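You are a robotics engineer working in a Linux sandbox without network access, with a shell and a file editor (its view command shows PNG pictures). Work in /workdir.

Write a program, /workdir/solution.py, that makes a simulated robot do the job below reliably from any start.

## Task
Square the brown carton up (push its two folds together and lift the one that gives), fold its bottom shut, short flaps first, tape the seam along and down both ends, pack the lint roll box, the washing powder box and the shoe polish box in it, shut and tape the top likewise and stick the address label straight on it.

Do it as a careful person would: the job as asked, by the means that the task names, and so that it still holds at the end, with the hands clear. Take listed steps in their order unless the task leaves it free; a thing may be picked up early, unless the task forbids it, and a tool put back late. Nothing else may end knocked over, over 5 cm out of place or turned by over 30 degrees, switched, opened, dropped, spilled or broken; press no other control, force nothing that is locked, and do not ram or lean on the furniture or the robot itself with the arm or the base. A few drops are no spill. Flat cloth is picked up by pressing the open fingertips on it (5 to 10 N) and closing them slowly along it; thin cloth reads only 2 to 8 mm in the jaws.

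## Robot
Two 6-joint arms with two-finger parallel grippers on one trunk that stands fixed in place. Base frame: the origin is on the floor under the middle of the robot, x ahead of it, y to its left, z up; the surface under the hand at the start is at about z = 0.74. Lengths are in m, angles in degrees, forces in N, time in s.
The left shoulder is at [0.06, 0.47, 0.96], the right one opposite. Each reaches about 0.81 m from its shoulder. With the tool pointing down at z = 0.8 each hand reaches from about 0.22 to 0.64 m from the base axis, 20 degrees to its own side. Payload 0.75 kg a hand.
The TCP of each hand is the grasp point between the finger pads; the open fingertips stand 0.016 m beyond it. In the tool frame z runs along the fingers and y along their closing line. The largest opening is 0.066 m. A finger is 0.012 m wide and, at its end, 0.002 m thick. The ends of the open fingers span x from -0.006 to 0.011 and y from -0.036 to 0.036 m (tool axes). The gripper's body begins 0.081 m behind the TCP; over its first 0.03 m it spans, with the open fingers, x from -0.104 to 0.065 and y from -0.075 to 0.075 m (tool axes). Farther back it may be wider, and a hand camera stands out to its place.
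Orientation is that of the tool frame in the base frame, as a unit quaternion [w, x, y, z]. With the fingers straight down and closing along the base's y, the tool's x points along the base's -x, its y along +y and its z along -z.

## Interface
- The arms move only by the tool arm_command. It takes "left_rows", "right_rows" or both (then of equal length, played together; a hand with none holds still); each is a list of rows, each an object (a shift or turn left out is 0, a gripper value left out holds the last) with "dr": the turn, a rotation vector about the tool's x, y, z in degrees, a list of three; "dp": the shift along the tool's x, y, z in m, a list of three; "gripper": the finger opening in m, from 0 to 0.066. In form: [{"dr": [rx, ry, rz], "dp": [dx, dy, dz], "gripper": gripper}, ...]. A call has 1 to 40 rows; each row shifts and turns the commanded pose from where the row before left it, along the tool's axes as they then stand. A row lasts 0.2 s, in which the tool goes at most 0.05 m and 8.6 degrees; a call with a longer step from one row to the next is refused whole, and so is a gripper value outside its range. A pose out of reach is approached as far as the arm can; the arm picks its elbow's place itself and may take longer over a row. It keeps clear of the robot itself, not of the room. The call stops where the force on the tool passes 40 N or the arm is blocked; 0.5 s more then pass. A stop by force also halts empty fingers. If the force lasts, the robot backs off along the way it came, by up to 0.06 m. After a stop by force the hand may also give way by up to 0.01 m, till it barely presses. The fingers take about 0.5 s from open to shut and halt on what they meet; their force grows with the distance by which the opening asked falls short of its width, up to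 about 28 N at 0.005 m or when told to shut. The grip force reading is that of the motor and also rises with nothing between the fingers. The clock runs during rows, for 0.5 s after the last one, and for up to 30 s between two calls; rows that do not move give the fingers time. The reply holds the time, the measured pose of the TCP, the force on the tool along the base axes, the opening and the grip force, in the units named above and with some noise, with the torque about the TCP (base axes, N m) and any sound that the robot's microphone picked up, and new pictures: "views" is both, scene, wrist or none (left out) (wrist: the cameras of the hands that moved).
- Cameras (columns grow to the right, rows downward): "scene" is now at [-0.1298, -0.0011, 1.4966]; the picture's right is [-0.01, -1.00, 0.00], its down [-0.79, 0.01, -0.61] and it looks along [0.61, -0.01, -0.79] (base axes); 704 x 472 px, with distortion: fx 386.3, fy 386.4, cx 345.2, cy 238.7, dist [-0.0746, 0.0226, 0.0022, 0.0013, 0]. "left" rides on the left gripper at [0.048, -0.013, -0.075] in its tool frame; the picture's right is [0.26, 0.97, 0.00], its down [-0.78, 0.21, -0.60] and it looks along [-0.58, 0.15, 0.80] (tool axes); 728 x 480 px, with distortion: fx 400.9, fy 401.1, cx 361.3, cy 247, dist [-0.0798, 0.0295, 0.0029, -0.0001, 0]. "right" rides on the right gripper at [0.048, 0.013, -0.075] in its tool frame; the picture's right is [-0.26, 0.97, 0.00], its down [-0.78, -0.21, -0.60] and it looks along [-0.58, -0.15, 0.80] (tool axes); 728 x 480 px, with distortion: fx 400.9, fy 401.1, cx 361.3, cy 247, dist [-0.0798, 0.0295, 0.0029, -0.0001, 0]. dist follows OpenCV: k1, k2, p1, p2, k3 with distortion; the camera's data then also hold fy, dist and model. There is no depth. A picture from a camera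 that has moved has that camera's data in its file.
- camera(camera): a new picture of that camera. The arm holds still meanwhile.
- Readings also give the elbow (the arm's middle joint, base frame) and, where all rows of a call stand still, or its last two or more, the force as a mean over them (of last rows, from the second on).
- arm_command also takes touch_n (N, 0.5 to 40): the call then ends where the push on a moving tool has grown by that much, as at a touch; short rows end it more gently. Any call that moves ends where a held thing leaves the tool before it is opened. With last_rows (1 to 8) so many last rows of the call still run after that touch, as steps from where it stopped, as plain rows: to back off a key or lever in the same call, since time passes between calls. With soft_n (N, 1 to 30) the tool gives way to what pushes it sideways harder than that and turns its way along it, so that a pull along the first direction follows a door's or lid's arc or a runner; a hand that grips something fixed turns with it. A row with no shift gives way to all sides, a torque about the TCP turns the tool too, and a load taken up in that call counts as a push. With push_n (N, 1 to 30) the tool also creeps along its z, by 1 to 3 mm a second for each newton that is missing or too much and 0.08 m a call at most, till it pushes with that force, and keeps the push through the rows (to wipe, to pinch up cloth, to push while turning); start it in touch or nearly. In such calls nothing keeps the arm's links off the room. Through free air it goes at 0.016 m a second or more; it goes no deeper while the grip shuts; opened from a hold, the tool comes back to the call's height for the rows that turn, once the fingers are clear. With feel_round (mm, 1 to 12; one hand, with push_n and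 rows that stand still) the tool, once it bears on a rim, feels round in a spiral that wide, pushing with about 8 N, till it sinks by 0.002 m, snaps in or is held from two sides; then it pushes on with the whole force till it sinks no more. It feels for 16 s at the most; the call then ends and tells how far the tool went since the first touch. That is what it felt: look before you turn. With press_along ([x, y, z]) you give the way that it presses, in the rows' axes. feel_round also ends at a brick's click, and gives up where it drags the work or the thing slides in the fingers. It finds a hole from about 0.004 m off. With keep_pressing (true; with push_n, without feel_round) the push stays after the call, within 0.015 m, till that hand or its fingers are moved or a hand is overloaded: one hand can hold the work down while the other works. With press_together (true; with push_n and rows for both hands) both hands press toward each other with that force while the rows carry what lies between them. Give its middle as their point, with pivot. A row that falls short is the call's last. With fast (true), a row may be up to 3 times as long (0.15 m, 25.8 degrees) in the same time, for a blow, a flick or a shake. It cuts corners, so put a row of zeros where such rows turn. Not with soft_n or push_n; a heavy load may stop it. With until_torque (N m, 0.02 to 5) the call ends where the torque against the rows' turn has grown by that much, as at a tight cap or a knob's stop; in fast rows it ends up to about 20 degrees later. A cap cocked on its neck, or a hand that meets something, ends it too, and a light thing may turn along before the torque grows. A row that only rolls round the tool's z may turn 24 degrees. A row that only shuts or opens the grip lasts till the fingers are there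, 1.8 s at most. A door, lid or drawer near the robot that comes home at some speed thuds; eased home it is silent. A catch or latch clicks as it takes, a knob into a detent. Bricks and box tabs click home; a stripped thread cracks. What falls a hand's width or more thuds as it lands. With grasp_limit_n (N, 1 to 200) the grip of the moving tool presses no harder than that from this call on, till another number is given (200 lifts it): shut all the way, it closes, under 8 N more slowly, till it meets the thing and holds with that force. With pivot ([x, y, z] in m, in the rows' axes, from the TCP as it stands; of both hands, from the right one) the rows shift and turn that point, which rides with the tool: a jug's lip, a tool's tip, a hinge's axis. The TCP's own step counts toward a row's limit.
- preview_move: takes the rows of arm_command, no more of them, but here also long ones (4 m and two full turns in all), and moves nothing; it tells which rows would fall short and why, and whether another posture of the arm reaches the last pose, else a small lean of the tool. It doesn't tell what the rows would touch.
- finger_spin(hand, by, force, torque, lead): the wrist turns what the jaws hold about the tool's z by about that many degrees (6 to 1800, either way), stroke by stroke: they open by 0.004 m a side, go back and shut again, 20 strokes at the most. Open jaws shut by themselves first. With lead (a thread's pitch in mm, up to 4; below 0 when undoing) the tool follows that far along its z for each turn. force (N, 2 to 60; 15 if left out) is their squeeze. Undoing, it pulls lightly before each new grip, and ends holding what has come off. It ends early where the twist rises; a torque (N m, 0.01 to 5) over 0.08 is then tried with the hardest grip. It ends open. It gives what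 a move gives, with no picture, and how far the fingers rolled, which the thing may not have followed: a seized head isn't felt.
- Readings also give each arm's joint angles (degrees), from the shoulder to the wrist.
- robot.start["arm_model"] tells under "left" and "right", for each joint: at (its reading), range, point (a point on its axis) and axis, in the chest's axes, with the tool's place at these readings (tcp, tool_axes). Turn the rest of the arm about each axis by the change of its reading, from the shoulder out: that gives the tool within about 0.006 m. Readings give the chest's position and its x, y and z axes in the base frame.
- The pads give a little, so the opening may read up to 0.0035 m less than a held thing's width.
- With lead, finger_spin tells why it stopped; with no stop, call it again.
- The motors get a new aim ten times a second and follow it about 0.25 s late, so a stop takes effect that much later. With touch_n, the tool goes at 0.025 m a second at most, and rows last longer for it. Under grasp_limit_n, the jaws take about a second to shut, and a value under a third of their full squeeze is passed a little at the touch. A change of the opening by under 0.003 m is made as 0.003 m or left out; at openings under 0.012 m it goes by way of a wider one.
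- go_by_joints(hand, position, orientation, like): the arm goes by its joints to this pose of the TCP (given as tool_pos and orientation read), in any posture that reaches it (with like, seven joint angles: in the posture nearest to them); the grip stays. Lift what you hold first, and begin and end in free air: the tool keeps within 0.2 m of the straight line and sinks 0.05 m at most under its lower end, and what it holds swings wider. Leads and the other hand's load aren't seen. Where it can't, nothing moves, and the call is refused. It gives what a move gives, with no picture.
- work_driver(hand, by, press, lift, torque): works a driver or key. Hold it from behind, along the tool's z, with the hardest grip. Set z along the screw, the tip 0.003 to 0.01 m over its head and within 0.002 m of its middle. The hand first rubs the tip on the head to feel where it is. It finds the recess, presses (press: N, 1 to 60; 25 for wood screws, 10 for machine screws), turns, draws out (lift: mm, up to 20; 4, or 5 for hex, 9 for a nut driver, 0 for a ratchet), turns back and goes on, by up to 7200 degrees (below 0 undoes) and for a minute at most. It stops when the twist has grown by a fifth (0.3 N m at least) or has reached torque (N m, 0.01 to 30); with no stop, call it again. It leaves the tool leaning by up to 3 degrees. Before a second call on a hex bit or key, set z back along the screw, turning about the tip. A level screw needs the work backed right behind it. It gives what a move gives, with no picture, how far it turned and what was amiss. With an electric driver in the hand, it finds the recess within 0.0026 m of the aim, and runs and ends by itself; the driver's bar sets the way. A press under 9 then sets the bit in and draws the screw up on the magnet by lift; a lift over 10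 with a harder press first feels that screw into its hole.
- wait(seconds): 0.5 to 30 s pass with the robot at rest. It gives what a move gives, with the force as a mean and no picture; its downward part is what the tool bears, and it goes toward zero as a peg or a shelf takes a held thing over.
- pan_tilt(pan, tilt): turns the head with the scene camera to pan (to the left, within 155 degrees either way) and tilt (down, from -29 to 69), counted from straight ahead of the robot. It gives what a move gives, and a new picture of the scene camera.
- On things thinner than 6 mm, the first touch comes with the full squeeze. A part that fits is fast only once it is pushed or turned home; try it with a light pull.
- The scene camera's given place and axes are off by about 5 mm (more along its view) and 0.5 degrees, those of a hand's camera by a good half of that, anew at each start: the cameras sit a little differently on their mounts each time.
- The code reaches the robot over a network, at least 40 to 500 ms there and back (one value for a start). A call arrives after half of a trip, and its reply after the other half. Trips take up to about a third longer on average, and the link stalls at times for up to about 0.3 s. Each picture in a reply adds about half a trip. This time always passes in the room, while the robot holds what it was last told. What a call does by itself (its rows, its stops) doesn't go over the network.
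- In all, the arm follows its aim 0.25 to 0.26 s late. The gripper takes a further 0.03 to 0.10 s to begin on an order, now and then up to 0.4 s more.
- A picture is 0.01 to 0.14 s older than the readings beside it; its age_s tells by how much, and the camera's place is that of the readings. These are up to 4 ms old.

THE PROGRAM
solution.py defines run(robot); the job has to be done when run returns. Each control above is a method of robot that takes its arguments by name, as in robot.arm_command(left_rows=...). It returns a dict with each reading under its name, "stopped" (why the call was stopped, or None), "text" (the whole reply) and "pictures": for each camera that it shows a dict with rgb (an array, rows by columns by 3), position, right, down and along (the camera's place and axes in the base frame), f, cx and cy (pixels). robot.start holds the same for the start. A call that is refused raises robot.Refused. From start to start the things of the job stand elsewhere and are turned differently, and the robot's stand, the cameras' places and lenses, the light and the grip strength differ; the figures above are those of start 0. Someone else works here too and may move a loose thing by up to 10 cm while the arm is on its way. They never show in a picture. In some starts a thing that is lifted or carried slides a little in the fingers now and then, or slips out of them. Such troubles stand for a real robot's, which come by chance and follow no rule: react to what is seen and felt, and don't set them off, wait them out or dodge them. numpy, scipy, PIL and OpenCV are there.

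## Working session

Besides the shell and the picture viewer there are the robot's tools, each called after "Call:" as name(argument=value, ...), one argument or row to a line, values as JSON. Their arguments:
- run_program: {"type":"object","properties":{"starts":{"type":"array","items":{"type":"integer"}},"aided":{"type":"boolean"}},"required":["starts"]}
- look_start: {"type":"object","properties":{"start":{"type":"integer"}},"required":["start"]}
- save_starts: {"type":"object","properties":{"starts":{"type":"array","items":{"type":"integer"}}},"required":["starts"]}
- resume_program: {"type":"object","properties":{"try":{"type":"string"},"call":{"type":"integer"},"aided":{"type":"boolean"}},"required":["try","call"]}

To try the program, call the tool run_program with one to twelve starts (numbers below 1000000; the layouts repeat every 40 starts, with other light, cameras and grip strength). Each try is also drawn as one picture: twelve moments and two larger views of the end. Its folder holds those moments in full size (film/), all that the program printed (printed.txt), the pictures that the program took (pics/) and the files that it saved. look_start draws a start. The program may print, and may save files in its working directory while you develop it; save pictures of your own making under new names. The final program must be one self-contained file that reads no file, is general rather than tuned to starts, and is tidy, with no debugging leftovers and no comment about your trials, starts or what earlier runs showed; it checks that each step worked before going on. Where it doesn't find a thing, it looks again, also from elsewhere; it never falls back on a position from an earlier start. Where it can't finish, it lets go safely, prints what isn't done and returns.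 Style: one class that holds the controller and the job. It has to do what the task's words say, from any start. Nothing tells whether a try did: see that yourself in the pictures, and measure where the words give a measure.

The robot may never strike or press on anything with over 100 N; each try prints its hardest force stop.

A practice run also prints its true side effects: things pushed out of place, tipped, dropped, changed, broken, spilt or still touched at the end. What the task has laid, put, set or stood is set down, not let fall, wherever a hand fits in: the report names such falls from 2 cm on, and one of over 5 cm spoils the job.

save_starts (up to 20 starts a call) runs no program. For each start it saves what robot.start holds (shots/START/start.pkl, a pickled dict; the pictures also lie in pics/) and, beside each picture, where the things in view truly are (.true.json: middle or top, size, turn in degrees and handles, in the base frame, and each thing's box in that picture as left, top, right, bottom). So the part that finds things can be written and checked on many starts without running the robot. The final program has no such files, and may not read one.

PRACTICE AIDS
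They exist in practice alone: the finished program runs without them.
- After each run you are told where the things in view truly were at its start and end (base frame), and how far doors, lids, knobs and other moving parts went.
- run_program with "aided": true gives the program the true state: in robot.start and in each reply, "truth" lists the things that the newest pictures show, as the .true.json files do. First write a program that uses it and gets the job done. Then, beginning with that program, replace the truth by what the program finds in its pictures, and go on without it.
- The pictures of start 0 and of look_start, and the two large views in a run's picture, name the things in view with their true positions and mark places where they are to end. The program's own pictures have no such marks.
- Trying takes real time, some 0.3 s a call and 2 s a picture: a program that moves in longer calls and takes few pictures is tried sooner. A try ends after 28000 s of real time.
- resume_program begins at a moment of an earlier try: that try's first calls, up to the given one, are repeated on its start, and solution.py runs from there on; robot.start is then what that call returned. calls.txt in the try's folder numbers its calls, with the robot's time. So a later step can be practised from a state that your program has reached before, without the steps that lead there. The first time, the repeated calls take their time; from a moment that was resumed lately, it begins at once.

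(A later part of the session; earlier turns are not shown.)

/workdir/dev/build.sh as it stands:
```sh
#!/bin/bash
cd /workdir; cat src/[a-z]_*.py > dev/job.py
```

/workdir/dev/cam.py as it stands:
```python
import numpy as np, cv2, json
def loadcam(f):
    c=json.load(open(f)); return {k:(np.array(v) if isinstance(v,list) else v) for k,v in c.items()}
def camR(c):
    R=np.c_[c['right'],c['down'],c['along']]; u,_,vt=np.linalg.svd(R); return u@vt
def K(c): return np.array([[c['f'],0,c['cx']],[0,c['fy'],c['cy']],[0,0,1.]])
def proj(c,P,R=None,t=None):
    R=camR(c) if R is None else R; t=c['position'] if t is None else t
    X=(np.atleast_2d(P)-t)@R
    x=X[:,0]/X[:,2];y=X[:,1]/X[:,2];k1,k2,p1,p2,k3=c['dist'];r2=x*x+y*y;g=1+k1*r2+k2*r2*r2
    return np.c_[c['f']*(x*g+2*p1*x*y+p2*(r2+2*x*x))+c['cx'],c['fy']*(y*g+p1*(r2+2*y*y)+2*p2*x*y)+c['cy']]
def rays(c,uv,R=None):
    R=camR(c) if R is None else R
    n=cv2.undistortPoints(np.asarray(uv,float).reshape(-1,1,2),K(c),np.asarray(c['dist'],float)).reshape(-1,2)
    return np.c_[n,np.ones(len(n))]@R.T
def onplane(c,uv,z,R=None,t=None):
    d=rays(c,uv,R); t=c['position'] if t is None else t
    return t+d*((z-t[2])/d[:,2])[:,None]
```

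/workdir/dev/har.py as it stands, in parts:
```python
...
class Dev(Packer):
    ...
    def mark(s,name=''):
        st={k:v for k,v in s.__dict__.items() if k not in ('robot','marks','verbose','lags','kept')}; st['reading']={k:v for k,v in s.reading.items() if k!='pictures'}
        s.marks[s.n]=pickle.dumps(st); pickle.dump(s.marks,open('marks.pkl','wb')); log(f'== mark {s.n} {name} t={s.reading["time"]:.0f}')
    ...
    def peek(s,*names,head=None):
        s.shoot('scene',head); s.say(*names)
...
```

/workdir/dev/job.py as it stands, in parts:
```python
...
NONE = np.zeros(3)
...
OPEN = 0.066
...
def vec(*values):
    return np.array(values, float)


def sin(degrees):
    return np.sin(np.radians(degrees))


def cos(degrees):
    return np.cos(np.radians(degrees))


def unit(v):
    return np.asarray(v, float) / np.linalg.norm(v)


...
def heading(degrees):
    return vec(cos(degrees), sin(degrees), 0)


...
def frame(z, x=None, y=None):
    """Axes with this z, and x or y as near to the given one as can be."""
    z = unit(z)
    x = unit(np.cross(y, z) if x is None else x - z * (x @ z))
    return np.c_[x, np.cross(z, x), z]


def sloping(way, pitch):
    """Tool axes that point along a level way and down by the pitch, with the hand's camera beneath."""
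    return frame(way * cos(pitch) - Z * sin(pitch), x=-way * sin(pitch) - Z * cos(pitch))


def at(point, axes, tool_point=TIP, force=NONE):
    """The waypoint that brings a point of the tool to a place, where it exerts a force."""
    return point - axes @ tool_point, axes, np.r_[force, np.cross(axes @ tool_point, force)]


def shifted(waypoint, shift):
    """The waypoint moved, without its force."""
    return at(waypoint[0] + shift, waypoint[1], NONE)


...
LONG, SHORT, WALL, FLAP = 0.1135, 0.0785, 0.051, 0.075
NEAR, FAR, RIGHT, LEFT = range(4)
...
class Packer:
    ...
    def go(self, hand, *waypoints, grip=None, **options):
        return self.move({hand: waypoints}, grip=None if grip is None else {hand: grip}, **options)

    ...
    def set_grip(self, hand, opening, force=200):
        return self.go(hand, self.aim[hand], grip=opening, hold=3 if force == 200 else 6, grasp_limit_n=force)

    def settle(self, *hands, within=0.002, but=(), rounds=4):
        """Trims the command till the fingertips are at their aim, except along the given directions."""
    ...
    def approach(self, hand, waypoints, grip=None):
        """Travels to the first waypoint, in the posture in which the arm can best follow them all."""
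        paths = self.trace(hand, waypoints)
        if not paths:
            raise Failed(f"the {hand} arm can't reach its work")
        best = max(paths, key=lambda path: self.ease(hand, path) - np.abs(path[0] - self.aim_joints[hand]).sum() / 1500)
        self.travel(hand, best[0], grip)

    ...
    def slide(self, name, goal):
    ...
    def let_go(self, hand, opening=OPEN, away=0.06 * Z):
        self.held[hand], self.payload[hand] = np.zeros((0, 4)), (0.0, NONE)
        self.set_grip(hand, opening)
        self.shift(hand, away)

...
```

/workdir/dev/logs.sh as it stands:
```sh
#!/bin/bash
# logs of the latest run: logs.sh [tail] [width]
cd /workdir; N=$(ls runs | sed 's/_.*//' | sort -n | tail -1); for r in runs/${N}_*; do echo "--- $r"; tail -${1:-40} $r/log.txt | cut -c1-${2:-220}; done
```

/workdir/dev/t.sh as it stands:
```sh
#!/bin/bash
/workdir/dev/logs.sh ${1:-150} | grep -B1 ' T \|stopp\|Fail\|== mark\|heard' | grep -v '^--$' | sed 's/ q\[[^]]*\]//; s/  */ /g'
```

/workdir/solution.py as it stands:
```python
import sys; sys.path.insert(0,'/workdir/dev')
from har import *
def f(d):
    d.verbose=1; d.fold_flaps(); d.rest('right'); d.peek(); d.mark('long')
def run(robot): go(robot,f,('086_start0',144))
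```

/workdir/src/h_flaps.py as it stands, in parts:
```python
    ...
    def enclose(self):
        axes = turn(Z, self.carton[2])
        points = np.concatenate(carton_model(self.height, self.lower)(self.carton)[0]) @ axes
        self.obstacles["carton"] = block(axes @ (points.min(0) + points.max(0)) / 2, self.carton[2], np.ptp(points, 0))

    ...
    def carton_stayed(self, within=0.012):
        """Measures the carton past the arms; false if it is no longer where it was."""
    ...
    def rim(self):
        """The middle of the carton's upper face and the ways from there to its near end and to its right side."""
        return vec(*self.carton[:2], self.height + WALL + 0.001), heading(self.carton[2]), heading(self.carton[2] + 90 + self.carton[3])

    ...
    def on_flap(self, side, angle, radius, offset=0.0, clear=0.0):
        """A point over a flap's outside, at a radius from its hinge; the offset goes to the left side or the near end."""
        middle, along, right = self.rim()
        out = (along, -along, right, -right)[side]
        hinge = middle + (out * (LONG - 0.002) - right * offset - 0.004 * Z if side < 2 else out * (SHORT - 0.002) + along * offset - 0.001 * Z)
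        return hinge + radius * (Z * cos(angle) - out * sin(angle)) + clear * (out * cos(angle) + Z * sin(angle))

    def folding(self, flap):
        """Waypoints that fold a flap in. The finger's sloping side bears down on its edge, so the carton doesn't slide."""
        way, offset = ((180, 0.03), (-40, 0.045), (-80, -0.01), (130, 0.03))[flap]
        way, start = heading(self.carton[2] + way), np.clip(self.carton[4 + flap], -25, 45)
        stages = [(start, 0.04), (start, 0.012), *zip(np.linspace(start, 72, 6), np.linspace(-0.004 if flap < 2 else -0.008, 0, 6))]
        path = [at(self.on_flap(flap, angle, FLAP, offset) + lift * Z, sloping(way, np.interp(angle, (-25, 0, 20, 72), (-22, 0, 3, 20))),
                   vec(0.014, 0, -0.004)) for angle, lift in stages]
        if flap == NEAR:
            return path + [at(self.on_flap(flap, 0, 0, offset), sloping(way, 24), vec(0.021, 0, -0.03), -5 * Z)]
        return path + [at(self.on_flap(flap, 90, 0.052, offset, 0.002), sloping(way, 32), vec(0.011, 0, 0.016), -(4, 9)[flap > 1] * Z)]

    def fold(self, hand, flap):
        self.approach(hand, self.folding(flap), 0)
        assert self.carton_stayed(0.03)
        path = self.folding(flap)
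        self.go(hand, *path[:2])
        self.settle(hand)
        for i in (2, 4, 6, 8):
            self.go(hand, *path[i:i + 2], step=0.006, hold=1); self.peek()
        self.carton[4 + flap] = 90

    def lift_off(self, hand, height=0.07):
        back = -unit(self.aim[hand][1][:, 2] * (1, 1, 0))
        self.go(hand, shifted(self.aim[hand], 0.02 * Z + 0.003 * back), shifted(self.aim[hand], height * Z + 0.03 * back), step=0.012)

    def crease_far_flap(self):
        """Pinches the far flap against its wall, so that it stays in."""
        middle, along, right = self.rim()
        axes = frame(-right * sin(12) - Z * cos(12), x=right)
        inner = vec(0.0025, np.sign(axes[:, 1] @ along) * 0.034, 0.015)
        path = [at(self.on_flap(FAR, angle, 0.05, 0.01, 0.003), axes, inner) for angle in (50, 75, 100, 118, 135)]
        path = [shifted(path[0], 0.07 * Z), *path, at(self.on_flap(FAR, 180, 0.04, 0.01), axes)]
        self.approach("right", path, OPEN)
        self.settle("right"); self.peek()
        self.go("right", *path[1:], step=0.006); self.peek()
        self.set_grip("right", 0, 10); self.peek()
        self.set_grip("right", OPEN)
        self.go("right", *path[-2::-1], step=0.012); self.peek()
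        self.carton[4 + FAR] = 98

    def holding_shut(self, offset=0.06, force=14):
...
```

Call:
resume_program(
  try="086_start0",
  call=144,
  aided=true,
)

```text
start 0: the program ran to its end; ended at 364 s after 73 calls; force stops 2, the hardest at 47 N; side effects: post carton back bottom is still touched; post carton front bottom is still touched; picture: runs/094_start0/film.png
truly, at the start (base frame, m): brown carton middle [0.405, 0.005, 0.742], turned -90.0 degrees; lint roll box middle [0.595, 0.079, 0.763], turned 138.0 degrees; brown carton inside top [0.36, 0.005, 0.818], turned -90.0 degrees; washing powder box middle [0.629, -0.098, 0.76], turned 10.0 degrees; shoe polish box middle [0.6, -0.205, 0.758], turned -177.0 degrees; address label middle [0.55, 0.22, 0.815], turned -90.0 degrees; brown carton back bottom flap middle [0.316, -0.145, 0.751], turned to 0.0 degrees (shut 90.0, open 0.0); brown carton back wall middle [0.405, -0.145, 0.751], turned to 178.0 degrees (shut 90.0, open 0.0); brown carton left bottom flap middle [0.32, 0.04, 0.748], turned to 0.0 degrees (shut 90.0, open 0.0); brown carton front bottom flap middle [0.316, 0.005, 0.742], turned to 0.0 degrees (shut 90.0, open 0.0); brown carton back top flap middle [0.494, -0.145, 0.751], turned to 0.0 degrees (shut 90.0, open 0.0); brown carton left wall middle [0.405, 0.04, 0.748], turned to 2.0 degrees (shut 90.0, open 0.0); brown carton left top flap middle [0.49, 0.04, 0.748], turned to 0.0 degrees (shut 90.0, open 0.0); brown carton front top flap middle [0.494, 0.005, 0.742], turned to 0.0 degrees (shut 90.0, open 0.0); label feeder middle [0.576, 0.22, 0.777], turned -90.0 degrees; red tape gun middle [0.444, -0.403, 0.769], turned 5.0 degrees
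truly, at the end (base frame, m): brown carton middle [0.385, -0.172, 0.866], turned -28.0 degrees; lint roll box middle [0.595, 0.079, 0.763], turned 138.0 degrees; brown carton inside top [0.42, -0.104, 0.911], turned -28.0 degrees; shoe polish box middle [0.6, -0.205, 0.758], turned -177.0 degrees; address label middle [0.55, 0.22, 0.815], turned -90.0 degrees; brown carton front bottom flap middle [0.375, -0.191, 0.948], turned to -34.1 degrees (shut 90.0, open 0.0); brown carton back bottom flap middle [0.488, -0.052, 0.955], turned to -7.3 degrees (shut 90.0, open 0.0); brown carton left bottom flap middle [0.36, -0.082, 0.935], turned to 55.0 degrees (shut 90.0, open 0.0); brown carton right bottom flap middle [0.518, -0.153, 0.945], turned to 33.0 degrees (shut 90.0, open 0.0); brown carton back wall middle [0.486, -0.056, 0.866], turned to 103.6 degrees (shut 90.0, open 0.0); brown carton right wall middle [0.534, -0.166, 0.866], turned to 76.4 degrees (shut 90.0, open 0.0); brown carton left wall middle [0.336, -0.061, 0.866], turned to 76.4 degrees (shut 90.0, open 0.0); brown carton front top flap middle [0.383, -0.176, 0.778], turned to -7.6 degrees (shut 90.0, open 0.0); brown carton right top flap middle [0.534, -0.166, 0.781], turned to 0.1 degrees (shut 90.0, open 0.0); brown carton left top flap middle [0.337, -0.061, 0.781], turned to 1.2 degrees (shut 90.0, open 0.0); brown carton back top flap middle [0.484, -0.059, 0.778], turned to 5.6 degrees (shut 90.0, open 0.0)
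truly, parts that move: brown carton back bottom flap turns from 90 (shut) to 0 (open) degrees: 0 at the start, -12.8 to 0 on the way, -7.3 at the end; brown carton back wall turns from 90 (shut) to 0 (open) degrees: 178 at the start, 90.7 to 178 on the way, 103.6 at the end; brown carton left bottom flap turns from 90 (shut) to 0 (open) degrees: 0 at the start, -1 to 92.9 on the way, 55 at the end; brown carton front bottom flap turns from 90 (shut) to 0 (open) degrees: 0 at the start, -38.7 to 4.6 on the way, -34.1 at the end; brown carton back top flap turns from 90 (shut) to 0 (open) degrees: 0 at the start, -0.4 to 18.8 on the way, 5.6 at the end; brown carton left wall turns from 90 (shut) to 0 (open) degrees: 2 at the start, 2 to 89.3 on the way, 76.4 at the end; brown carton left top flap turns from 90 (shut) to 0 (open) degrees: 0 at the start, 0 to 1.2 on the way, 1.2 at the end; brown carton front top flap turns from 90 (shut) to 0 (open) degrees: 0 at the start, -11.9 to 2.1 on the way, -7.6 at the end
```

```bash
cd /workdir && dev/t.sh
```

```text
stayed [ 0.384 -0.151 139.962 -2.781 -0.925 -1.206 0.155 -5.258] 0.18579804220961565
#149 T KB=-9 carton:[0.333, -0.209, 0.866] y-40 t90 lw=88
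#152 l [ 0.345 -0.081 1. ] e[ 3 0 -3] F[-4 6 3] w0.000
#153 T KB=-9 carton:[0.333, -0.21, 0.866] y-40 t90 lB=11 lw=88
#154 l [ 0.37 -0.105 0.985] e[ 4 2 -7] F[-3 5 4] w0.000
#155 T KB=-9 carton:[0.334, -0.211, 0.866] y-40 t90 lB=36 lw=88
#156 l [ 0.387 -0.12 0.957] e[ 4 3 -13] F[-5 8 8] w0.000
#157 T KB=-9 carton:[0.334, -0.211, 0.866] y-40 t90 lB=60 lw=88
#158 l [ 0.355 -0.088 0.923] e[ 1 0 -9] F[1 1 4] w0.000
#159 T KB=-13 KT=2 carton:[0.324, -0.204, 0.867] y-38 t90 lB=92 lw=88 rB=-2
stayed [ 0.373 -0.144 142.354 -3.23 93.784 -0.409 0.03 -16.874] 0.20261562097642047
#167 T KB=-13 KT=2 carton:[0.324, -0.204, 0.866] y-38 t90 lB=91 lw=88
#173 r [ 0.481 -0.152 1.001] e[-8 4 -5] F[7 0 1] w0.000
#174 T KB=-13 KT=2 carton:[0.323, -0.203, 0.866] y-38 t90 lB=92 lw=87 rB=7
#175 r [ 0.455 -0.13 0.986] e[-8 3 -9] F[6 0 2] w0.000
#176 T KB=-13 carton:[0.322, -0.203, 0.866] y-38 t90 lB=92 lw=87 rB=33
#177 r [ 0.434 -0.11 0.952] e[-4 -3 -9] F[4 2 2] w0.000
#178 T KB=-13 KT=2 carton:[0.323, -0.202, 0.866] y-38 t90 lB=92 lw=87 rB=65
#179 r [ 0.447 -0.134 0.928] e[ 2 -9 -2] F[-3 3 0] w0.000
#180 T KB=-13 carton:[0.337, -0.224, 0.866] y-41 t90 lB=93 lw=87 rB=83
#185 r [ 0.468 -0.202 1.026] e[-10 19 -5] F[0 0 2] w0.066
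#187 T KB=-13 carton:[0.335, -0.225, 0.866] y-42 t90 lB=93 lw=88 rB=42
#188 r [ 0.474 -0.188 0.915] e[ -5 -16 -39] F[-10 -3 32] w0.065
#189 T KB=-13 KT=15 carton:[0.349, -0.21, 0.866] y-42 t90 fT=-12 lB=91 lw=88 rB=42
#190 r [ 0.489 -0.202 0.916] e[-19 -2 -40] F[ 1 -3 33] w0.024
#191 T KB=-13 KT=13 carton:[0.347, -0.212, 0.866] y-42 t90 fT=-9 lB=90 lw=88 rB=23
#193 r [ 0.466 -0.204 1.02 ] e[ 0 -1 1] F[ 0 0 -2] w0.066
#194 T KB=-13 KT=3 carton:[0.336, -0.223, 0.866] y-43 t90 fT=2 lB=93 lw=89 rB=33
== mark 194 far t=328
stayed [ 0.39 -0.165 136.807 -1.538 94.539 86.824 -1.393 -24.308] 0.14232349525207338
#201 T KB=-13 KT=3 carton:[0.336, -0.223, 0.866] y-43 t90 fT=2 lB=93 lw=89 rB=33
#203 r [ 0.368 -0.196 1.005] e[-1 -2 -8] F[-5 -2 9] w0.000
#204 T KB=-13 KT=14 carton:[0.346, -0.211, 0.866] y-43 t91 fB=4 fT=-6 lB=90 lw=89 rB=33
#205 r [ 0.396 -0.173 1.002] e[ -5 0 -22] F[-10 -9 20] w0.000
#206 T KB=-13 KT=19 carton:[0.371, -0.193, 0.866] y-38 t91 fB=5 fT=-6 lB=89 lw=87 rB=33
#207 r [ 0.416 -0.154 0.999] e[-10 -3 -51] F[ 0 -1 3] w0.000 stopped in row 9 (right hand): the force on the tool passed its limit at 40 N (the readings are from after the stop); the command
#208 T KB=-13 KT=15 carton:[0.387, -0.174, 0.865] y-37 t90 fB=4 fT=-10 lB=93 lw=87 rB=33
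#209 r [ 0.397 -0.177 0.978] e[-14 -8 -47] F[0 1 0] w0.000 stopped in row 14 (right hand): the force on the tool passed its limit at 47 N (the readings are from after the stop); the commanded
#210 T KB=-13 KT=6 carton:[0.397, -0.157, 0.866] y-36 t90 fB=-38 fT=-10 lB=92 lw=87 rB=33
stayed [ 0.4 -0.154 125.446 12.774 62.501 64.486 93.558 -40.989] 0.1030824693385643
#217 T KB=-7 KT=6 carton:[0.385, -0.172, 0.866] y-28 t90 fB=-34 fT=-8 lB=55 lw=76 rB=33
```

```bash
cd /workdir && python - <<'E'
s=open('src/h_flaps.py').read()
a=s.index('    def folding')
s=s[:a]+'''    def folding(self, flap):
        """Waypoints that fold a flap in. The finger's side bears down on its edge, so the carton doesn't slide."""
        way, offset, end = ((180, 0.02, 85), (-40, 0.04, 85), (-80, -0.01, 88), (130, 0.03, 80))[flap]
        way, start = heading(self.carton[2] + way), np.clip(self.carton[4 + flap], -25, 45)
        path = [at(self.on_flap(flap, angle, FLAP, offset), sloping(way, np.interp(angle, (-25, 0, 20, 60, 88), (-22, 0, 3, 18, 36))),
                   vec(0.014, 0, -0.004), -(3, 4.5)[flap > 1] / sin(max(angle, 35)) * Z) for angle in np.linspace(start, end, 7)]
        return [shifted(path[0], 0.04 * Z), shifted(path[0], 0.012 * Z), shifted(path[0], NONE), *path]

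    def fold(self, hand, flap):
        """Creases a flap, which then springs half way back."""
        self.approach(hand, self.folding(flap), 0)
        assert self.carton_stayed(0.03)
        path = self.folding(flap)
        self.go(hand, *path[:2])
        self.settle(hand)
        self.go(hand, *path[2:6], step=0.006); self.peek()
        self.go(hand, *path[6:], step=0.006, hold=1); self.peek()
        self.go(hand, *(shifted(path[-k], lift * Z) for k, lift in ((2, -0.005), (3, 0), (4, 0.005), (4, 0.03))), step=0.01); self.peek()
        self.carton[4 + flap] = 42

    def lift_off(self, hand, height=0.07):
        back = -unit(self.aim[hand][1][:, 2] * (1, 1, 0))
        self.go(hand, shifted(self.aim[hand], 0.02 * Z + 0.003 * back), shifted(self.aim[hand], height * Z + 0.03 * back), step=0.012)

    def pressing(self, flap, axes, tip, radius, offset, end, force):
        """Waypoints on which a fingertip presses a creased flap down to an angle."""
        path = [at(self.on_flap(flap, angle, radius, offset, 0.002), axes, tip, -force * np.interp(angle, (50, 90), (0, 1)) * Z)
                for angle in np.linspace(45, end, 5)]
        return [shifted(path[0], 0.055 * Z), *path]

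    def hold_down(self, hand, flap):
        """Keeps the near or the right flap shut with the fingertips."""
        assert self.carton_stayed(0.03)
        way, pitch, *press = (180, 35, 0.042, 0.03, 100, 6) if flap == NEAR else (-65, 58, 0.05, -0.035, 90, 11)
        path = self.pressing(flap, sloping(heading(self.carton[2] + way), pitch), vec(0.011, 0, 0.016), *press)
        self.go(hand, path[0])
        self.settle(hand)
        self.go(hand, *path[1:], step=0.008, hold=1); self.peek()
        self.carton[4 + flap] = press[2]

    def crease_far_flap(self):
        """Pinches the far flap against its wall, so that it stays in."""
        def plan():
            middle, along, right = self.rim()
            axes = frame(-right * sin(12) - Z * cos(12), x=right)
            inner = vec(0.0025, np.sign(axes[:, 1] @ along) * 0.034, 0.015)
            return self.pressing(FAR, axes, inner, 0.05, 0.005, 135, 4) + [at(self.on_flap(FAR, 180, 0.042, 0.005), axes)]

        self.approach("right", plan(), OPEN)
        assert self.carton_stayed(0.03)
        path = plan()
        self.go("right", path[0])
        self.settle("right")
        self.go("right", *path[1:], step=0.006); self.peek()
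        self.set_grip("right", 0, 10); self.peek()
        self.set_grip("right", OPEN)
        self.go("right", *(shifted(waypoint, NONE) for waypoint in path[-2::-1]), step=0.012); self.peek()
        self.carton[4 + FAR] = 98

    def holding_shut(self, offset=0.06, force=14):
        """The left hand's waypoint with a fingertip on each long flap."""
        middle, along, right = self.rim()
        return at(middle + offset * along, sloping(-along, 45), vec(0.011, 0, 0.016), -force * Z)

    def fold_flaps(self):
        """Folds the upper flaps in, the short ones first; the left hand ends holding them shut."""
        self.fold("left", NEAR)
        self.hold_down("left", NEAR)
        self.let_go("right", away=0.055 * Z)
        self.fold("right", FAR)
        self.crease_far_flap(); self.mark("far")
        self.fold("right", RIGHT)
        self.hold_down("right", RIGHT)
        self.lift_off("left", 0.11); self.mark("right")
        self.fold("left", LEFT)
        assert self.carton_stayed(0.03)
        hold, right = self.holding_shut(), self.rim()[2]
        self.go("left", shifted(hold, 0.085 * Z - 0.014 * right), grip=OPEN)
        self.go("left", shifted(hold, 0.04 * Z - 0.014 * right), shifted(hold, 0.02 * Z - 0.004 * right), hold, step=0.006, hold=1); self.peek()
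        self.lift_off("right")
        self.carton[4:] = 90
        self.enclose()
'''
open('src/h_flaps.py','w').write(s)
E
dev/build.sh
```

```text
(no output)
```

Call:
resume_program(
  try="086_start0",
  call=144,
  aided=true,
)

```text
start 0: the program ran to its end; ended at 392 s after 89 calls; force stops 0; side effects: post carton front bottom is still touched; picture: runs/095_start0/film.png
truly, at the start (base frame, m): brown carton middle [0.405, 0.005, 0.742], turned -90.0 degrees; lint roll box middle [0.595, 0.079, 0.763], turned 138.0 degrees; brown carton inside top [0.36, 0.005, 0.818], turned -90.0 degrees; washing powder box middle [0.629, -0.098, 0.76], turned 10.0 degrees; shoe polish box middle [0.6, -0.205, 0.758], turned -177.0 degrees; address label middle [0.55, 0.22, 0.815], turned -90.0 degrees; brown carton back bottom flap middle [0.316, -0.145, 0.751], turned to 0.0 degrees (shut 90.0, open 0.0); brown carton back wall middle [0.405, -0.145, 0.751], turned to 178.0 degrees (shut 90.0, open 0.0); brown carton left bottom flap middle [0.32, 0.04, 0.748], turned to 0.0 degrees (shut 90.0, open 0.0); brown carton front bottom flap middle [0.316, 0.005, 0.742], turned to 0.0 degrees (shut 90.0, open 0.0); brown carton back top flap middle [0.494, -0.145, 0.751], turned to 0.0 degrees (shut 90.0, open 0.0); brown carton left wall middle [0.405, 0.04, 0.748], turned to 2.0 degrees (shut 90.0, open 0.0); brown carton left top flap middle [0.49, 0.04, 0.748], turned to 0.0 degrees (shut 90.0, open 0.0); brown carton front top flap middle [0.494, 0.005, 0.742], turned to 0.0 degrees (shut 90.0, open 0.0); label feeder middle [0.576, 0.22, 0.777], turned -90.0 degrees; red tape gun middle [0.444, -0.403, 0.769], turned 5.0 degrees
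truly, at the end (base frame, m): brown carton middle [0.342, -0.211, 0.866], turned -43.0 degrees; lint roll box middle [0.595, 0.079, 0.763], turned 138.0 degrees; brown carton inside top [0.394, -0.154, 0.911], turned -43.0 degrees; washing powder box middle [0.629, -0.098, 0.76], turned 10.0 degrees; shoe polish box middle [0.6, -0.205, 0.758], turned -177.0 degrees; address label middle [0.55, 0.22, 0.815], turned -90.0 degrees; brown carton front bottom flap middle [0.368, -0.183, 0.917], turned to 90.3 degrees (shut 90.0, open 0.0); brown carton right bottom flap middle [0.448, -0.205, 0.908], turned to 97.8 degrees (shut 90.0, open 0.0); brown carton back bottom flap middle [0.429, -0.117, 0.946], turned to 42.0 degrees (shut 90.0, open 0.0); brown carton right wall middle [0.476, -0.23, 0.866], turned to 90.0 degrees (shut 90.0, open 0.0); brown carton left bottom flap middle [0.34, -0.104, 0.913], turned to 90.0 degrees (shut 90.0, open 0.0); brown carton back wall middle [0.446, -0.098, 0.866], turned to 90.0 degrees (shut 90.0, open 0.0); brown carton left wall middle [0.312, -0.078, 0.866], turned to 90.0 degrees (shut 90.0, open 0.0); brown carton right top flap middle [0.476, -0.23, 0.782], turned to 0.0 degrees (shut 90.0, open 0.0); brown carton front top flap middle [0.343, -0.21, 0.778], turned to 1.7 degrees (shut 90.0, open 0.0); brown carton back top flap middle [0.446, -0.099, 0.778], turned to 1.9 degrees (shut 90.0, open 0.0)
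truly, parts that move: brown carton back bottom flap turns from 90 (shut) to 0 (open) degrees: 0 at the start, -8.8 to 83.7 on the way, 42 at the end; brown carton back wall turns from 90 (shut) to 0 (open) degrees: 178 at the start, 90 to 178 on the way, 90 at the end; brown carton left bottom flap turns from 90 (shut) to 0 (open) degrees: 0 at the start, -1 to 108.3 on the way, 90 at the end; brown carton front bottom flap turns from 90 (shut) to 0 (open) degrees: 0 at the start, -3.4 to 90.9 on the way, 90.3 at the end; brown carton back top flap turns from 90 (shut) to 0 (open) degrees: 0 at the start, -0.3 to 7.9 on the way, 1.9 at the end; brown carton left wall turns from 90 (shut) to 0 (open) degrees: 2 at the start, 2 to 90 on the way, 90 at the end; brown carton left top flap turns from 90 (shut) to 0 (open) degrees: 0 at the start, 0 to 0 on the way, 0 at the end; brown carton front top flap turns from 90 (shut) to 0 (open) degrees: 0 at the start, -3.5 to 3.7 on the way, 1.7 at the end
```

```bash
cd /workdir && dev/t.sh
```

```text
stayed [ 0.385 -0.151 139.789 -2.901 -1.169 -0.469 0.026 -8.797] 0.18086249990314063
#149 T KB=-9 carton:[0.333, -0.208, 0.866] y-41 t90 lw=88
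#151 l [ 0.353 -0.101 0.992] e[3 2 0] F[-4 5 7] w0.000
#152 T KB=-9 carton:[0.333, -0.209, 0.866] y-40 t90 lB=27 lw=88
#153 l [ 0.394 -0.127 0.943] e[ -7 0 -21] F[-4 9 13] w0.000
#154 T KB=-5 carton:[0.338, -0.206, 0.866] y-45 t90 fB=-3 lB=69 lw=86
#155 l [ 0.366 -0.11 1.004] e[2 1 5] F[ 0 0 -4] w0.000
#156 T KB=-8 carton:[0.338, -0.207, 0.866] y-44 t90 lB=35 lw=89
stayed [ 0.394 -0.151 136.471 -3.179 35.758 0.776 -2.424 -11.781] 0.19910476408489486
#157 T KB=-8 carton:[0.338, -0.207, 0.866] y-44 t90 lB=35 lw=89
#163 l [ 0.365 -0.083 0.912] e[ 3 -2 6] F[ 0 -2 5] w0.000
#164 T KB=-8 carton:[0.337, -0.207, 0.866] y-43 t90 lB=105 lw=89
stayed [ 0.392 -0.152 136.971 -2.219 106. 0.626 -1.074 -10.776] 0.1965294100149885
#172 T KB=-8 carton:[0.337, -0.207, 0.866] y-43 t90 lB=106 lw=89
#175 r [ 0.474 -0.155 0.992] e[-1 0 0] F[4 2 5] w0.000
#176 T KB=-8 carton:[0.337, -0.208, 0.866] y-43 t90 fT=2 lB=106 lw=89 rB=28
#177 r [ 0.442 -0.124 0.92 ] e[ 2 -3 1] F[-1 0 -1] w0.000
#178 T KB=-8 carton:[0.335, -0.207, 0.866] y-44 t90 lB=106 lw=89 rB=88
#179 r [ 0.461 -0.141 1.006] e[ 1 -3 3] F[ 1 0 -3] w0.000
#180 T KB=-8 carton:[0.332, -0.204, 0.866] y-44 t90 lB=106 lw=88 rB=44
stayed [ 0.389 -0.15 136.446 -3.082 106.529 46.556 -1.469 -11.887] 0.17673452868469802
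#186 T KB=-8 carton:[0.332, -0.204, 0.866] y-44 t90 lB=106 lw=88 rB=44
#190 r [ 0.471 -0.219 0.879] e[ 3 -4 -5] F[-3 0 3] w0.066
#191 T KB=-8 carton:[0.334, -0.203, 0.866] y-44 t90 lB=106 lw=87 rB=141
#192 r [ 0.474 -0.224 0.878] e[ 0 1 -4] F[-4 -2 2] w0.008
#193 T KB=-8 carton:[0.342, -0.213, 0.866] y-42 t90 lB=108 lw=90 rB=172
#195 r [ 0.473 -0.227 1.012] e[ 0 2 -4] F[ 1 1 -2] w0.066
#196 T KB=-8 carton:[0.341, -0.213, 0.866] y-43 t90 lB=108 lw=90 rB=98
== mark 196 far t=338
stayed [ 0.393 -0.156 137.806 -1.067 107.191 98.973 -0.098 -9.136] 0.21481802748321283
#202 T KB=-8 carton:[0.341, -0.213, 0.866] y-43 t90 lB=108 lw=90 rB=98
#207 r [ 0.382 -0.175 0.999] e[ 2 1 -5] F[-3 -3 9] w0.000
#208 T KB=-8 KT=8 carton:[0.348, -0.205, 0.866] y-43 t90 fB=19 fT=-4 lB=108 lw=90 rB=98
#209 r [ 0.412 -0.145 0.929] e[ 0 0 -10] F[-3 0 2] w0.000
#210 T KB=-8 carton:[0.341, -0.213, 0.866] y-43 t90 fB=81 fT=4 lB=108 lw=90 rB=98
#211 r [ 0.394 -0.165 1.02 ] e[ 1 2 -10] F[ 1 0 -4] w0.000
#212 T KB=-8 carton:[0.341, -0.211, 0.866] y-43 t90 fB=40 fT=2 lB=108 lw=90 rB=98
stayed [ 0.396 -0.154 137.849 -0.711 108.253 98.751 36.805 -9.43 ] 0.197536085985354
#213 T KB=-8 carton:[0.341, -0.211, 0.866] y-43 t90 fB=40 fT=2 lB=108 lw=90 rB=98
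#217 r [ 0.404 -0.191 0.924] e[1 0 2] F[ 2 -1 14] w0.000
#218 T KB=-8 carton:[0.341, -0.211, 0.866] y-43 t90 fB=91 fT=2 lB=108 lw=90 rB=98
#219 l [ 0.343 -0.063 1.023] e[ 3 -1 5] F[ 1 0 -4] w0.000
== mark 219 right t=373
stayed [ 0.394 -0.153 138.564 -2.426 91.118 97.639 91.51 -8.629] 0.23511252660585047
#224 T KB=-8 KT=2 carton:[0.342, -0.211, 0.866] y-43 t90 fB=90 fT=2 lB=90 lw=90 rB=98
#227 l [ 0.413 -0.114 1.003] e[-7 -4 -3] F[1 2 8] w0.000
#228 T KB=16 KT=2 carton:[0.342, -0.211, 0.866] y-43 t90 fB=90 fT=2 lB=90 lw=90 rB=98
#229 l [ 0.372 -0.154 0.93 ] e[1 0 2] F[-3 3 4] w0.000
#230 T KB=84 KT=2 carton:[0.342, -0.211, 0.866] y-43 t90 fB=90 fT=2 lB=90 lw=90 rB=98
#231 l [ 0.395 -0.131 1.01 ] e[-1 1 8] F[ 1 -1 -4] w0.000
#232 T KB=42 KT=2 carton:[0.342, -0.211, 0.866] y-43 t90 fB=90 fT=2 lB=90 lw=90 rB=98
stayed [ 0.394 -0.153 138.174 -1.986 90.129 99.27 90.957 44.854] 0.2148151302208582
#233 T KB=42 KT=2 carton:[0.342, -0.211, 0.866] y-43 t90 fB=90 fT=2 lB=90 lw=90 rB=98
 File "/workdir/dev/job.py", line 814, in move
 raise Failed(f"the {hand} arm can't follow its path")
job.Failed: the left arm can't follow its path
```

```bash
cd /workdir && sed -n '/^def takegun/,$p' dev/lib.py; cat tmp/g.py; for r in 066 068 069 070; do echo "## $r"; tail -n +3 runs/${r}_start0/solution.py; done
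```

```text
def takegun(d):
    g=d.truth['red tape gun']; M=rot('z',g['yaw']); C=np.array(g['centre'])
    R=M@rot('y',-10)@DOWN; p=C+M@A(-0.105,-0.02,-0.004)
    d.jgo('right',p-R[:,2]*0.12,R,gr=0.05,quiet=True)
    d.go(right=(p,R),v=0.015,quiet=True)
    d.go(gr=0.0,hold=3,quiet=True,grasp_limit_n=200)
    L=0.25; N=p+M@A(L,0,0)
    d.go(right=[(N+M@A(-L*cs(a),0,L*sn(a)+0.01),R) for a in (20,40,60,80)],v=0.02,quiet=True)
    p=A(0.42,-0.35,1.1)
    d.go(right=[(p,R),(p,M@rot('y',-18)@DOWN),(p,M@rot('y',-10)@DOWN)],v=0.02,hold=2,quiet=True)
def guntool(d):
    g=d.truth['red tape gun']; p,R=d.pose('right'); v=np.array(g['centre'])-g['handles'][0]
    print('   gun tilt',g['tilt'],'v_tool',R.T@v,'handle_tool',R.T@(g['handles'][0]-p),g['foot_top_z'],d.r['right_width'])
def guninhand(d):
    g=d.truth['red tape gun']; p,R=d.pose('right'); v=R.T@(np.array(g['centre'])-g['handles'][0])
    sw=np.degrees(np.arctan2(v[0],v[2])); ln=np.degrees(np.arcsin(v[1]/np.linalg.norm(v)))-10.25
    M=rot('x',-ln)@rot('y',sw)@np.c_[Z,Y,-X]; o=R.T@(np.array(g['centre'])-p)
    print('   gun swing',round(sw,1),'lean',round(ln,1),'roller',p+R@(o+M@ROLLER),'in tool',o+M@ROLLER)
    return o,M
def gunat(held,p,u,b,side=0):
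    """roller at p, travel direction u (horizontal), handle leaning back by b"""
    o,M=held; gx=-Z*cs(b)+u*sn(b); gy=-u*cs(b)-Z*sn(b); G=rot(u,side)@np.c_[gx,gy,np.cross(gx,gy)]; R=G@M.T
    return np.array(p)-R@(o+M@ROLLER),R
def gstep(d,pose,**k):
    k={'v':0.006,'w':5,**k}
    ok=d.go(right=pose,quiet=True,views='scene',**k); t=d.truth['brown carton']
    g=d.truth['red tape gun']; p,R=d.pose('right'); v=R.T@(np.array(g['centre'])-g['handles'][0])
    sw=np.degrees(np.arctan2(v[0],v[2])); ln=np.degrees(np.arcsin(v[1]/np.linalg.norm(v)))-10.25
    M=rot('x',-ln)@rot('y',sw)@np.c_[Z,Y,-X]; o=R.T@(np.array(g['centre'])-p); G=R@M
    print(f'#{d.n} C',t['centre'],t['yaw'],'sw %.0f play %.0f'%(sw,ln),'roller',(p+R@(o+M@ROLLER)).round(3),'nose',G[:,0].round(2),'F',d.r['right_force'],((d.cmd['right'][0]-p)*1000).round().astype(int).tolist(),[l for l in d.r['text'].split('\n') if 'heard' in l],[d.truth[n+' bottom flap']['now'] for n in ('front','back')])
    if not ok: raise SystemExit
import sys; sys.path.insert(0,'/workdir/dev')
from kept import *
class R: start=pickle.load(open('/workdir/shots/0/start.pkl','rb'))
k=Packer(R); DOWN=np.diag([-1.,1,-1]); GRIP=vec(-.105,-.02,-.004)
GS=np.r_[[(*(ROLL+.03*heading(a)),.027) for a in range(0,360,45)],[(*(ROLLER+Z*z),.014) for z in (-.018,0,.018)],rod(vec(-.15,-.017,0),vec(.11,-.03,0),.016,8)]
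def hold(sig,rev):
    T=turn(Y,sig-90)@DOWN@turn(Z,180*rev)   # tool axes in gun frame
    return -T.T@GRIP,T.T
def wp(p,u,b,H):
    x=-Z*cos(b)+u*sin(b); y=-u*cos(b)-Z*sin(b); G=np.c_[x,y,np.cross(x,y)]
    return at(p,G@H[1].T,H[0]+H[1]@ROLLER)
def test(cx,cy,az,sig,rev,end=-60):
    H=hold(sig,rev); k.held['right']=placed(GS,H); u=heading(az); out=[]
    for top in (.917,.845):
        c=vec(cx,cy,top); W=[wp(c+u*s+Z*z,u,b,H) for s,z,b in ((-.16,-.05,24),(-.11,-.05,24),(-.115,.012,20),(0,.012,0),(.11,.012,-35),(.128,-.01,end),(.128,-.05,end),(.15,-.05,-30))]
        P=k.trace('right',W)
        if not P: return None
        p=max(P,key=lambda p:k.ease('right',p)); out+= [k.ease('right',p),k.room('right',p[8:],0.02,partner=False).min()]
    return min(out[::2]),min(out[1::2]),p[0].round(),p[-1].round()

for cx,cy in ((.33,-.04),(.36,-.04),(.33,-.08),(.36,-.08),(.39,-.08),(.33,-.12),(.36,-.12),(.39,-.12),(.36,-.16),(.39,-.16)):
  o=[]
  for az in (115,125,135,142):
    o.append(f'|{az}')
    for sig in (20,30,40,50,60):
        r=test(cx,cy,az,sig,1)
        if r: o.append(f's{sig}:{r[0]:.1f}/{r[1]*1000:.0f}')
  print(cx,cy,*o)
print(test(.39,-.12,135,50,1))
## 066
def run(robot):
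    d=Dev(robot,('063_start0',201)); d.v['say']=()
    d.go(left=(d.cmd['left'][0]+A(0.025,-0.12,0),d.cmd['left'][1]),right=(d.cmd['right'][0]+A(0.02,-0.12,0),d.cmd['right'][1]),v=0.008,quiet=True)
    d.head(-25,52)
    t=d.truth['brown carton']; a=rot('z',t['yaw']+90)@Y; c=A(*t['centre'][:2],0.917)+np.cross(a,Z)*0.076
    d.rel('left',(0.03,0.16,0),quiet=True)
    H=guninhand(d)
    G=lambda s,z,b: gunat(H,c+a*s+Z*z,a,b)
    for s,z,b in ((0.03,0.0,22),(0.07,0.0,22)): gstep(d,G(s,z,b))
    for s,z,b in ((0.1,0.035,15),(0.15,0.035,10),(0.175,0.03,10),(0.175,0.0,10),(0.17,-0.025,8),(0.16,-0.04,5),(0.145,-0.045,5),(0.13,-0.045,5),(0.115,-0.045,5),(0.16,-0.03,5),(0.16,0.03,15),(0.1,0.1,25)): gstep(d,G(s,z,b))
## 068
def run(robot):
    d=Dev(robot,('059_start0',188)); d.v['say']=()
    c=A(0.288,0.02,0.917); a=rot('z',3)@Y; H=guninhand(d)
    d.rel('left',(0,0,-0.012),quiet=True)
    G=lambda s,z,b: gunat(H,c+a*s+Z*z,a,b)
    gstep(d,G(-0.15,-0.04,42)); H=guninhand(d)
    for s,z,b in ((-0.12,-0.04,42),(-0.11,-0.04,42),(-0.10,-0.04,42),(-0.09,-0.035,42),(-0.08,-0.03,42),(-0.08,-0.02,42),(-0.08,-0.01,42),(-0.14,-0.01,42),(-0.13,0.05,20),(-0.07,0.04,0),(-0.07,0.005,0),(-0.06,0.005,0),(-0.06,0.04,10),(0.0,0.04,20),(0.0,0.005,20),(0.0,0.04,20)): gstep(d,G(s,z,b))
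## 069
def run(robot):
    d=Dev(robot,('059_start0',188)); d.v['say']=()
    c=A(0.288,0.02,0.917); a=rot('z',3)@Y; H=guninhand(d)
    d.rel('left',(0,0,-0.012),quiet=True)
    G=lambda s,z,b: gunat(H,c+a*s+Z*z,a,b)
    gstep(d,G(-0.15,-0.035,28)); H=guninhand(d)
    for s,z,b in ((-0.12,-0.035,28),(-0.10,-0.035,28),(-0.08,-0.035,28),(-0.07,-0.03,28),(-0.07,-0.02,28),(-0.07,-0.01,28),(-0.14,-0.01,28),(-0.13,0.05,20),(-0.07,0.04,0),(-0.07,0.005,0),(-0.06,0.005,0),(-0.06,0.04,10),(0.0,0.04,20),(0.0,0.005,20),(0.0,0.04,20)): gstep(d,G(s,z,b))
## 070
def run(robot):
    d=Dev(robot,('069_start0',198)); d.v['say']=()
    c=A(0.288,0.02,0.917); a=rot('z',3)@Y; H=guninhand(d)
    G=lambda s,z,b: gunat(H,c+a*s+Z*z,a,b)
    for s,z,b in ((-0.07,0.04,22),(-0.07,0.005,22),(-0.06,0.005,22),(-0.06,0.04,22),(0.0,0.04,26),(0.0,0.005,26),(0.01,0.005,26),(0.0,0.05,26)): gstep(d,G(s,z,b))
```

```bash
cd /workdir && for r in 068 069 070; do echo "## $r"; cat runs/${r}_start0/log.txt | grep -v ' T ' | cut -c1-130 | tail -22; done
```

```text
## 068
   gun swing -8.0 lean -1.6 roller [ 0.2936 -0.1429  0.9592] in tool [-0.05   -0.0373  0.2477]
#190 r [ 0.3177 -0.3064  1.0706] lag [0. 0. 0.] [0. 0. 0.] F [5.2, 1.7, -3.0] w 0.0218 q [  12  -22  117   34   73 -175]
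     ['right hand out of reach, approached as far as the arm can: row 23 (row 23: joint 6 at its end (1 is at the shoulder); short
## 069
   gun swing -8.0 lean -1.6 roller [ 0.2936 -0.1429  0.9592] in tool [-0.05   -0.0373  0.2477]
#190 C [0.207, 0.017, 0.862] -87.0 sw -7 play -3 roller [ 0.295 -0.125  0.877] nose [-0.03  0.47 -0.88] F [5.1, 2.9, -2.6] [0, 0, 
   gun swing -7.4 lean -2.5 roller [ 0.2948 -0.125   0.877 ] in tool [-0.0464 -0.0463  0.2474]
#191 C [0.207, 0.017, 0.862] -87.0 sw -8 play -2 roller [ 0.288 -0.106  0.874] nose [-0.04  0.46 -0.89] F [-2.9, -2.5, -6.9] [3, 3
#192 C [0.207, 0.017, 0.862] -87.0 sw -8 play 1 roller [ 0.289 -0.106  0.862] nose [-0.04  0.4  -0.92] F [-4.1, -5.7, -6.2] [1, 9,
#193 C [0.207, 0.017, 0.862] -87.0 sw -7 play 5 roller [ 0.293 -0.106  0.85 ] nose [-0.02  0.32 -0.95] F [-2.6, -6.2, -5.9] [0, 10
#194 C [0.207, 0.017, 0.862] -87.0 sw -8 play 7 roller [ 0.295 -0.106  0.851] nose [-0.03  0.29 -0.96] F [-3.7, -8.8, -8.6] [-4, 1
#195 C [0.207, 0.017, 0.862] -87.0 sw -8 play 7 roller [ 0.296 -0.106  0.86 ] nose [-0.02  0.29 -0.96] F [-3.1, -7.3, -7.3] [-3, 1
#196 C [0.207, 0.017, 0.862] -87.0 sw -8 play 7 roller [ 0.297 -0.106  0.871] nose [-0.02  0.29 -0.96] F [-4.0, -6.8, -7.9] [-4, 1
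#197 C [0.207, 0.017, 0.862] -87.0 sw -8 play 6 roller [ 0.298 -0.153  0.878] nose [-0.03  0.33 -0.94] F [5.6, 2.8, -3.0] [-3, 0, 
#198 C [0.207, 0.017, 0.862] -87.0 sw -6 play 6 roller [ 0.298 -0.151  0.943] nose [ 0.    0.2  -0.98] F [-2.9, -2.8, -9.1] [1, 3,
#199 r [ 0.3079 -0.1161  1.2024] lag [0. 0. 0.] [0. 0. 0.] F [-3.5, -5.6, -10.1] w 0.0218 q [  57   26   23   -6  125 -129]
     ['right hand out of reach, approached as far as the arm can: row 20 (row 20: joint 5 at its end (1 is at the shoulder); short
## 070
   gun swing -6.2 lean 6.1 roller [ 0.2984 -0.1514  0.9434] in tool [-0.0423 -0.0038  0.2536]
#199 C [0.207, 0.017, 0.862] -87.0 sw -6 play 6 roller [ 0.294 -0.055  0.957] nose [-0.01  0.37 -0.93] F [0.4, -0.1, -1.5] [0, 4, 
#200 C [0.207, 0.017, 0.862] -87.0 sw -6 play 0 roller [ 0.292 -0.031  0.929] nose [-0.03  0.45 -0.89] F [5.1, 4.0, 1.7] [-2, 0, 7
#201 C [0.207, 0.017, 0.862] -87.0 sw -6 play 0 roller [ 0.288 -0.026  0.928] nose [-0.02  0.45 -0.89] F [-3.1, -3.6, -6.9] [2, 4,
#202 C [0.207, 0.017, 0.862] -87.0 sw -6 play 1 roller [ 0.289 -0.025  0.963] nose [-0.02  0.45 -0.89] F [-3.8, -3.2, -8.4] [2, 3,
#203 C [0.207, 0.017, 0.862] -87.0 sw -6 play 1 roller [0.288 0.028 0.962] nose [-0.02  0.5  -0.87] F [-3.1, -4.0, -7.5] [1, 5, 8]
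#204 C [0.207, 0.017, 0.862] -87.0 sw -5 play 0 roller [0.291 0.036 0.929] nose [-0.02  0.51 -0.86] F [4.4, 3.8, 1.5] [-1, 0, 8] [
#205 C [0.207, 0.017, 0.862] -87.0 sw -6 play 0 roller [0.282 0.042 0.93 ] nose [-0.03  0.51 -0.86] F [-4.0, -4.1, -6.6] [4, 4, 7]
#206 C [0.207, 0.017, 0.862] -87.0 sw -6 play 1 roller [0.286 0.034 0.974] nose [-0.02  0.51 -0.86] F [-4.6, -3.3, -8.5] [2, 1, 7]
```

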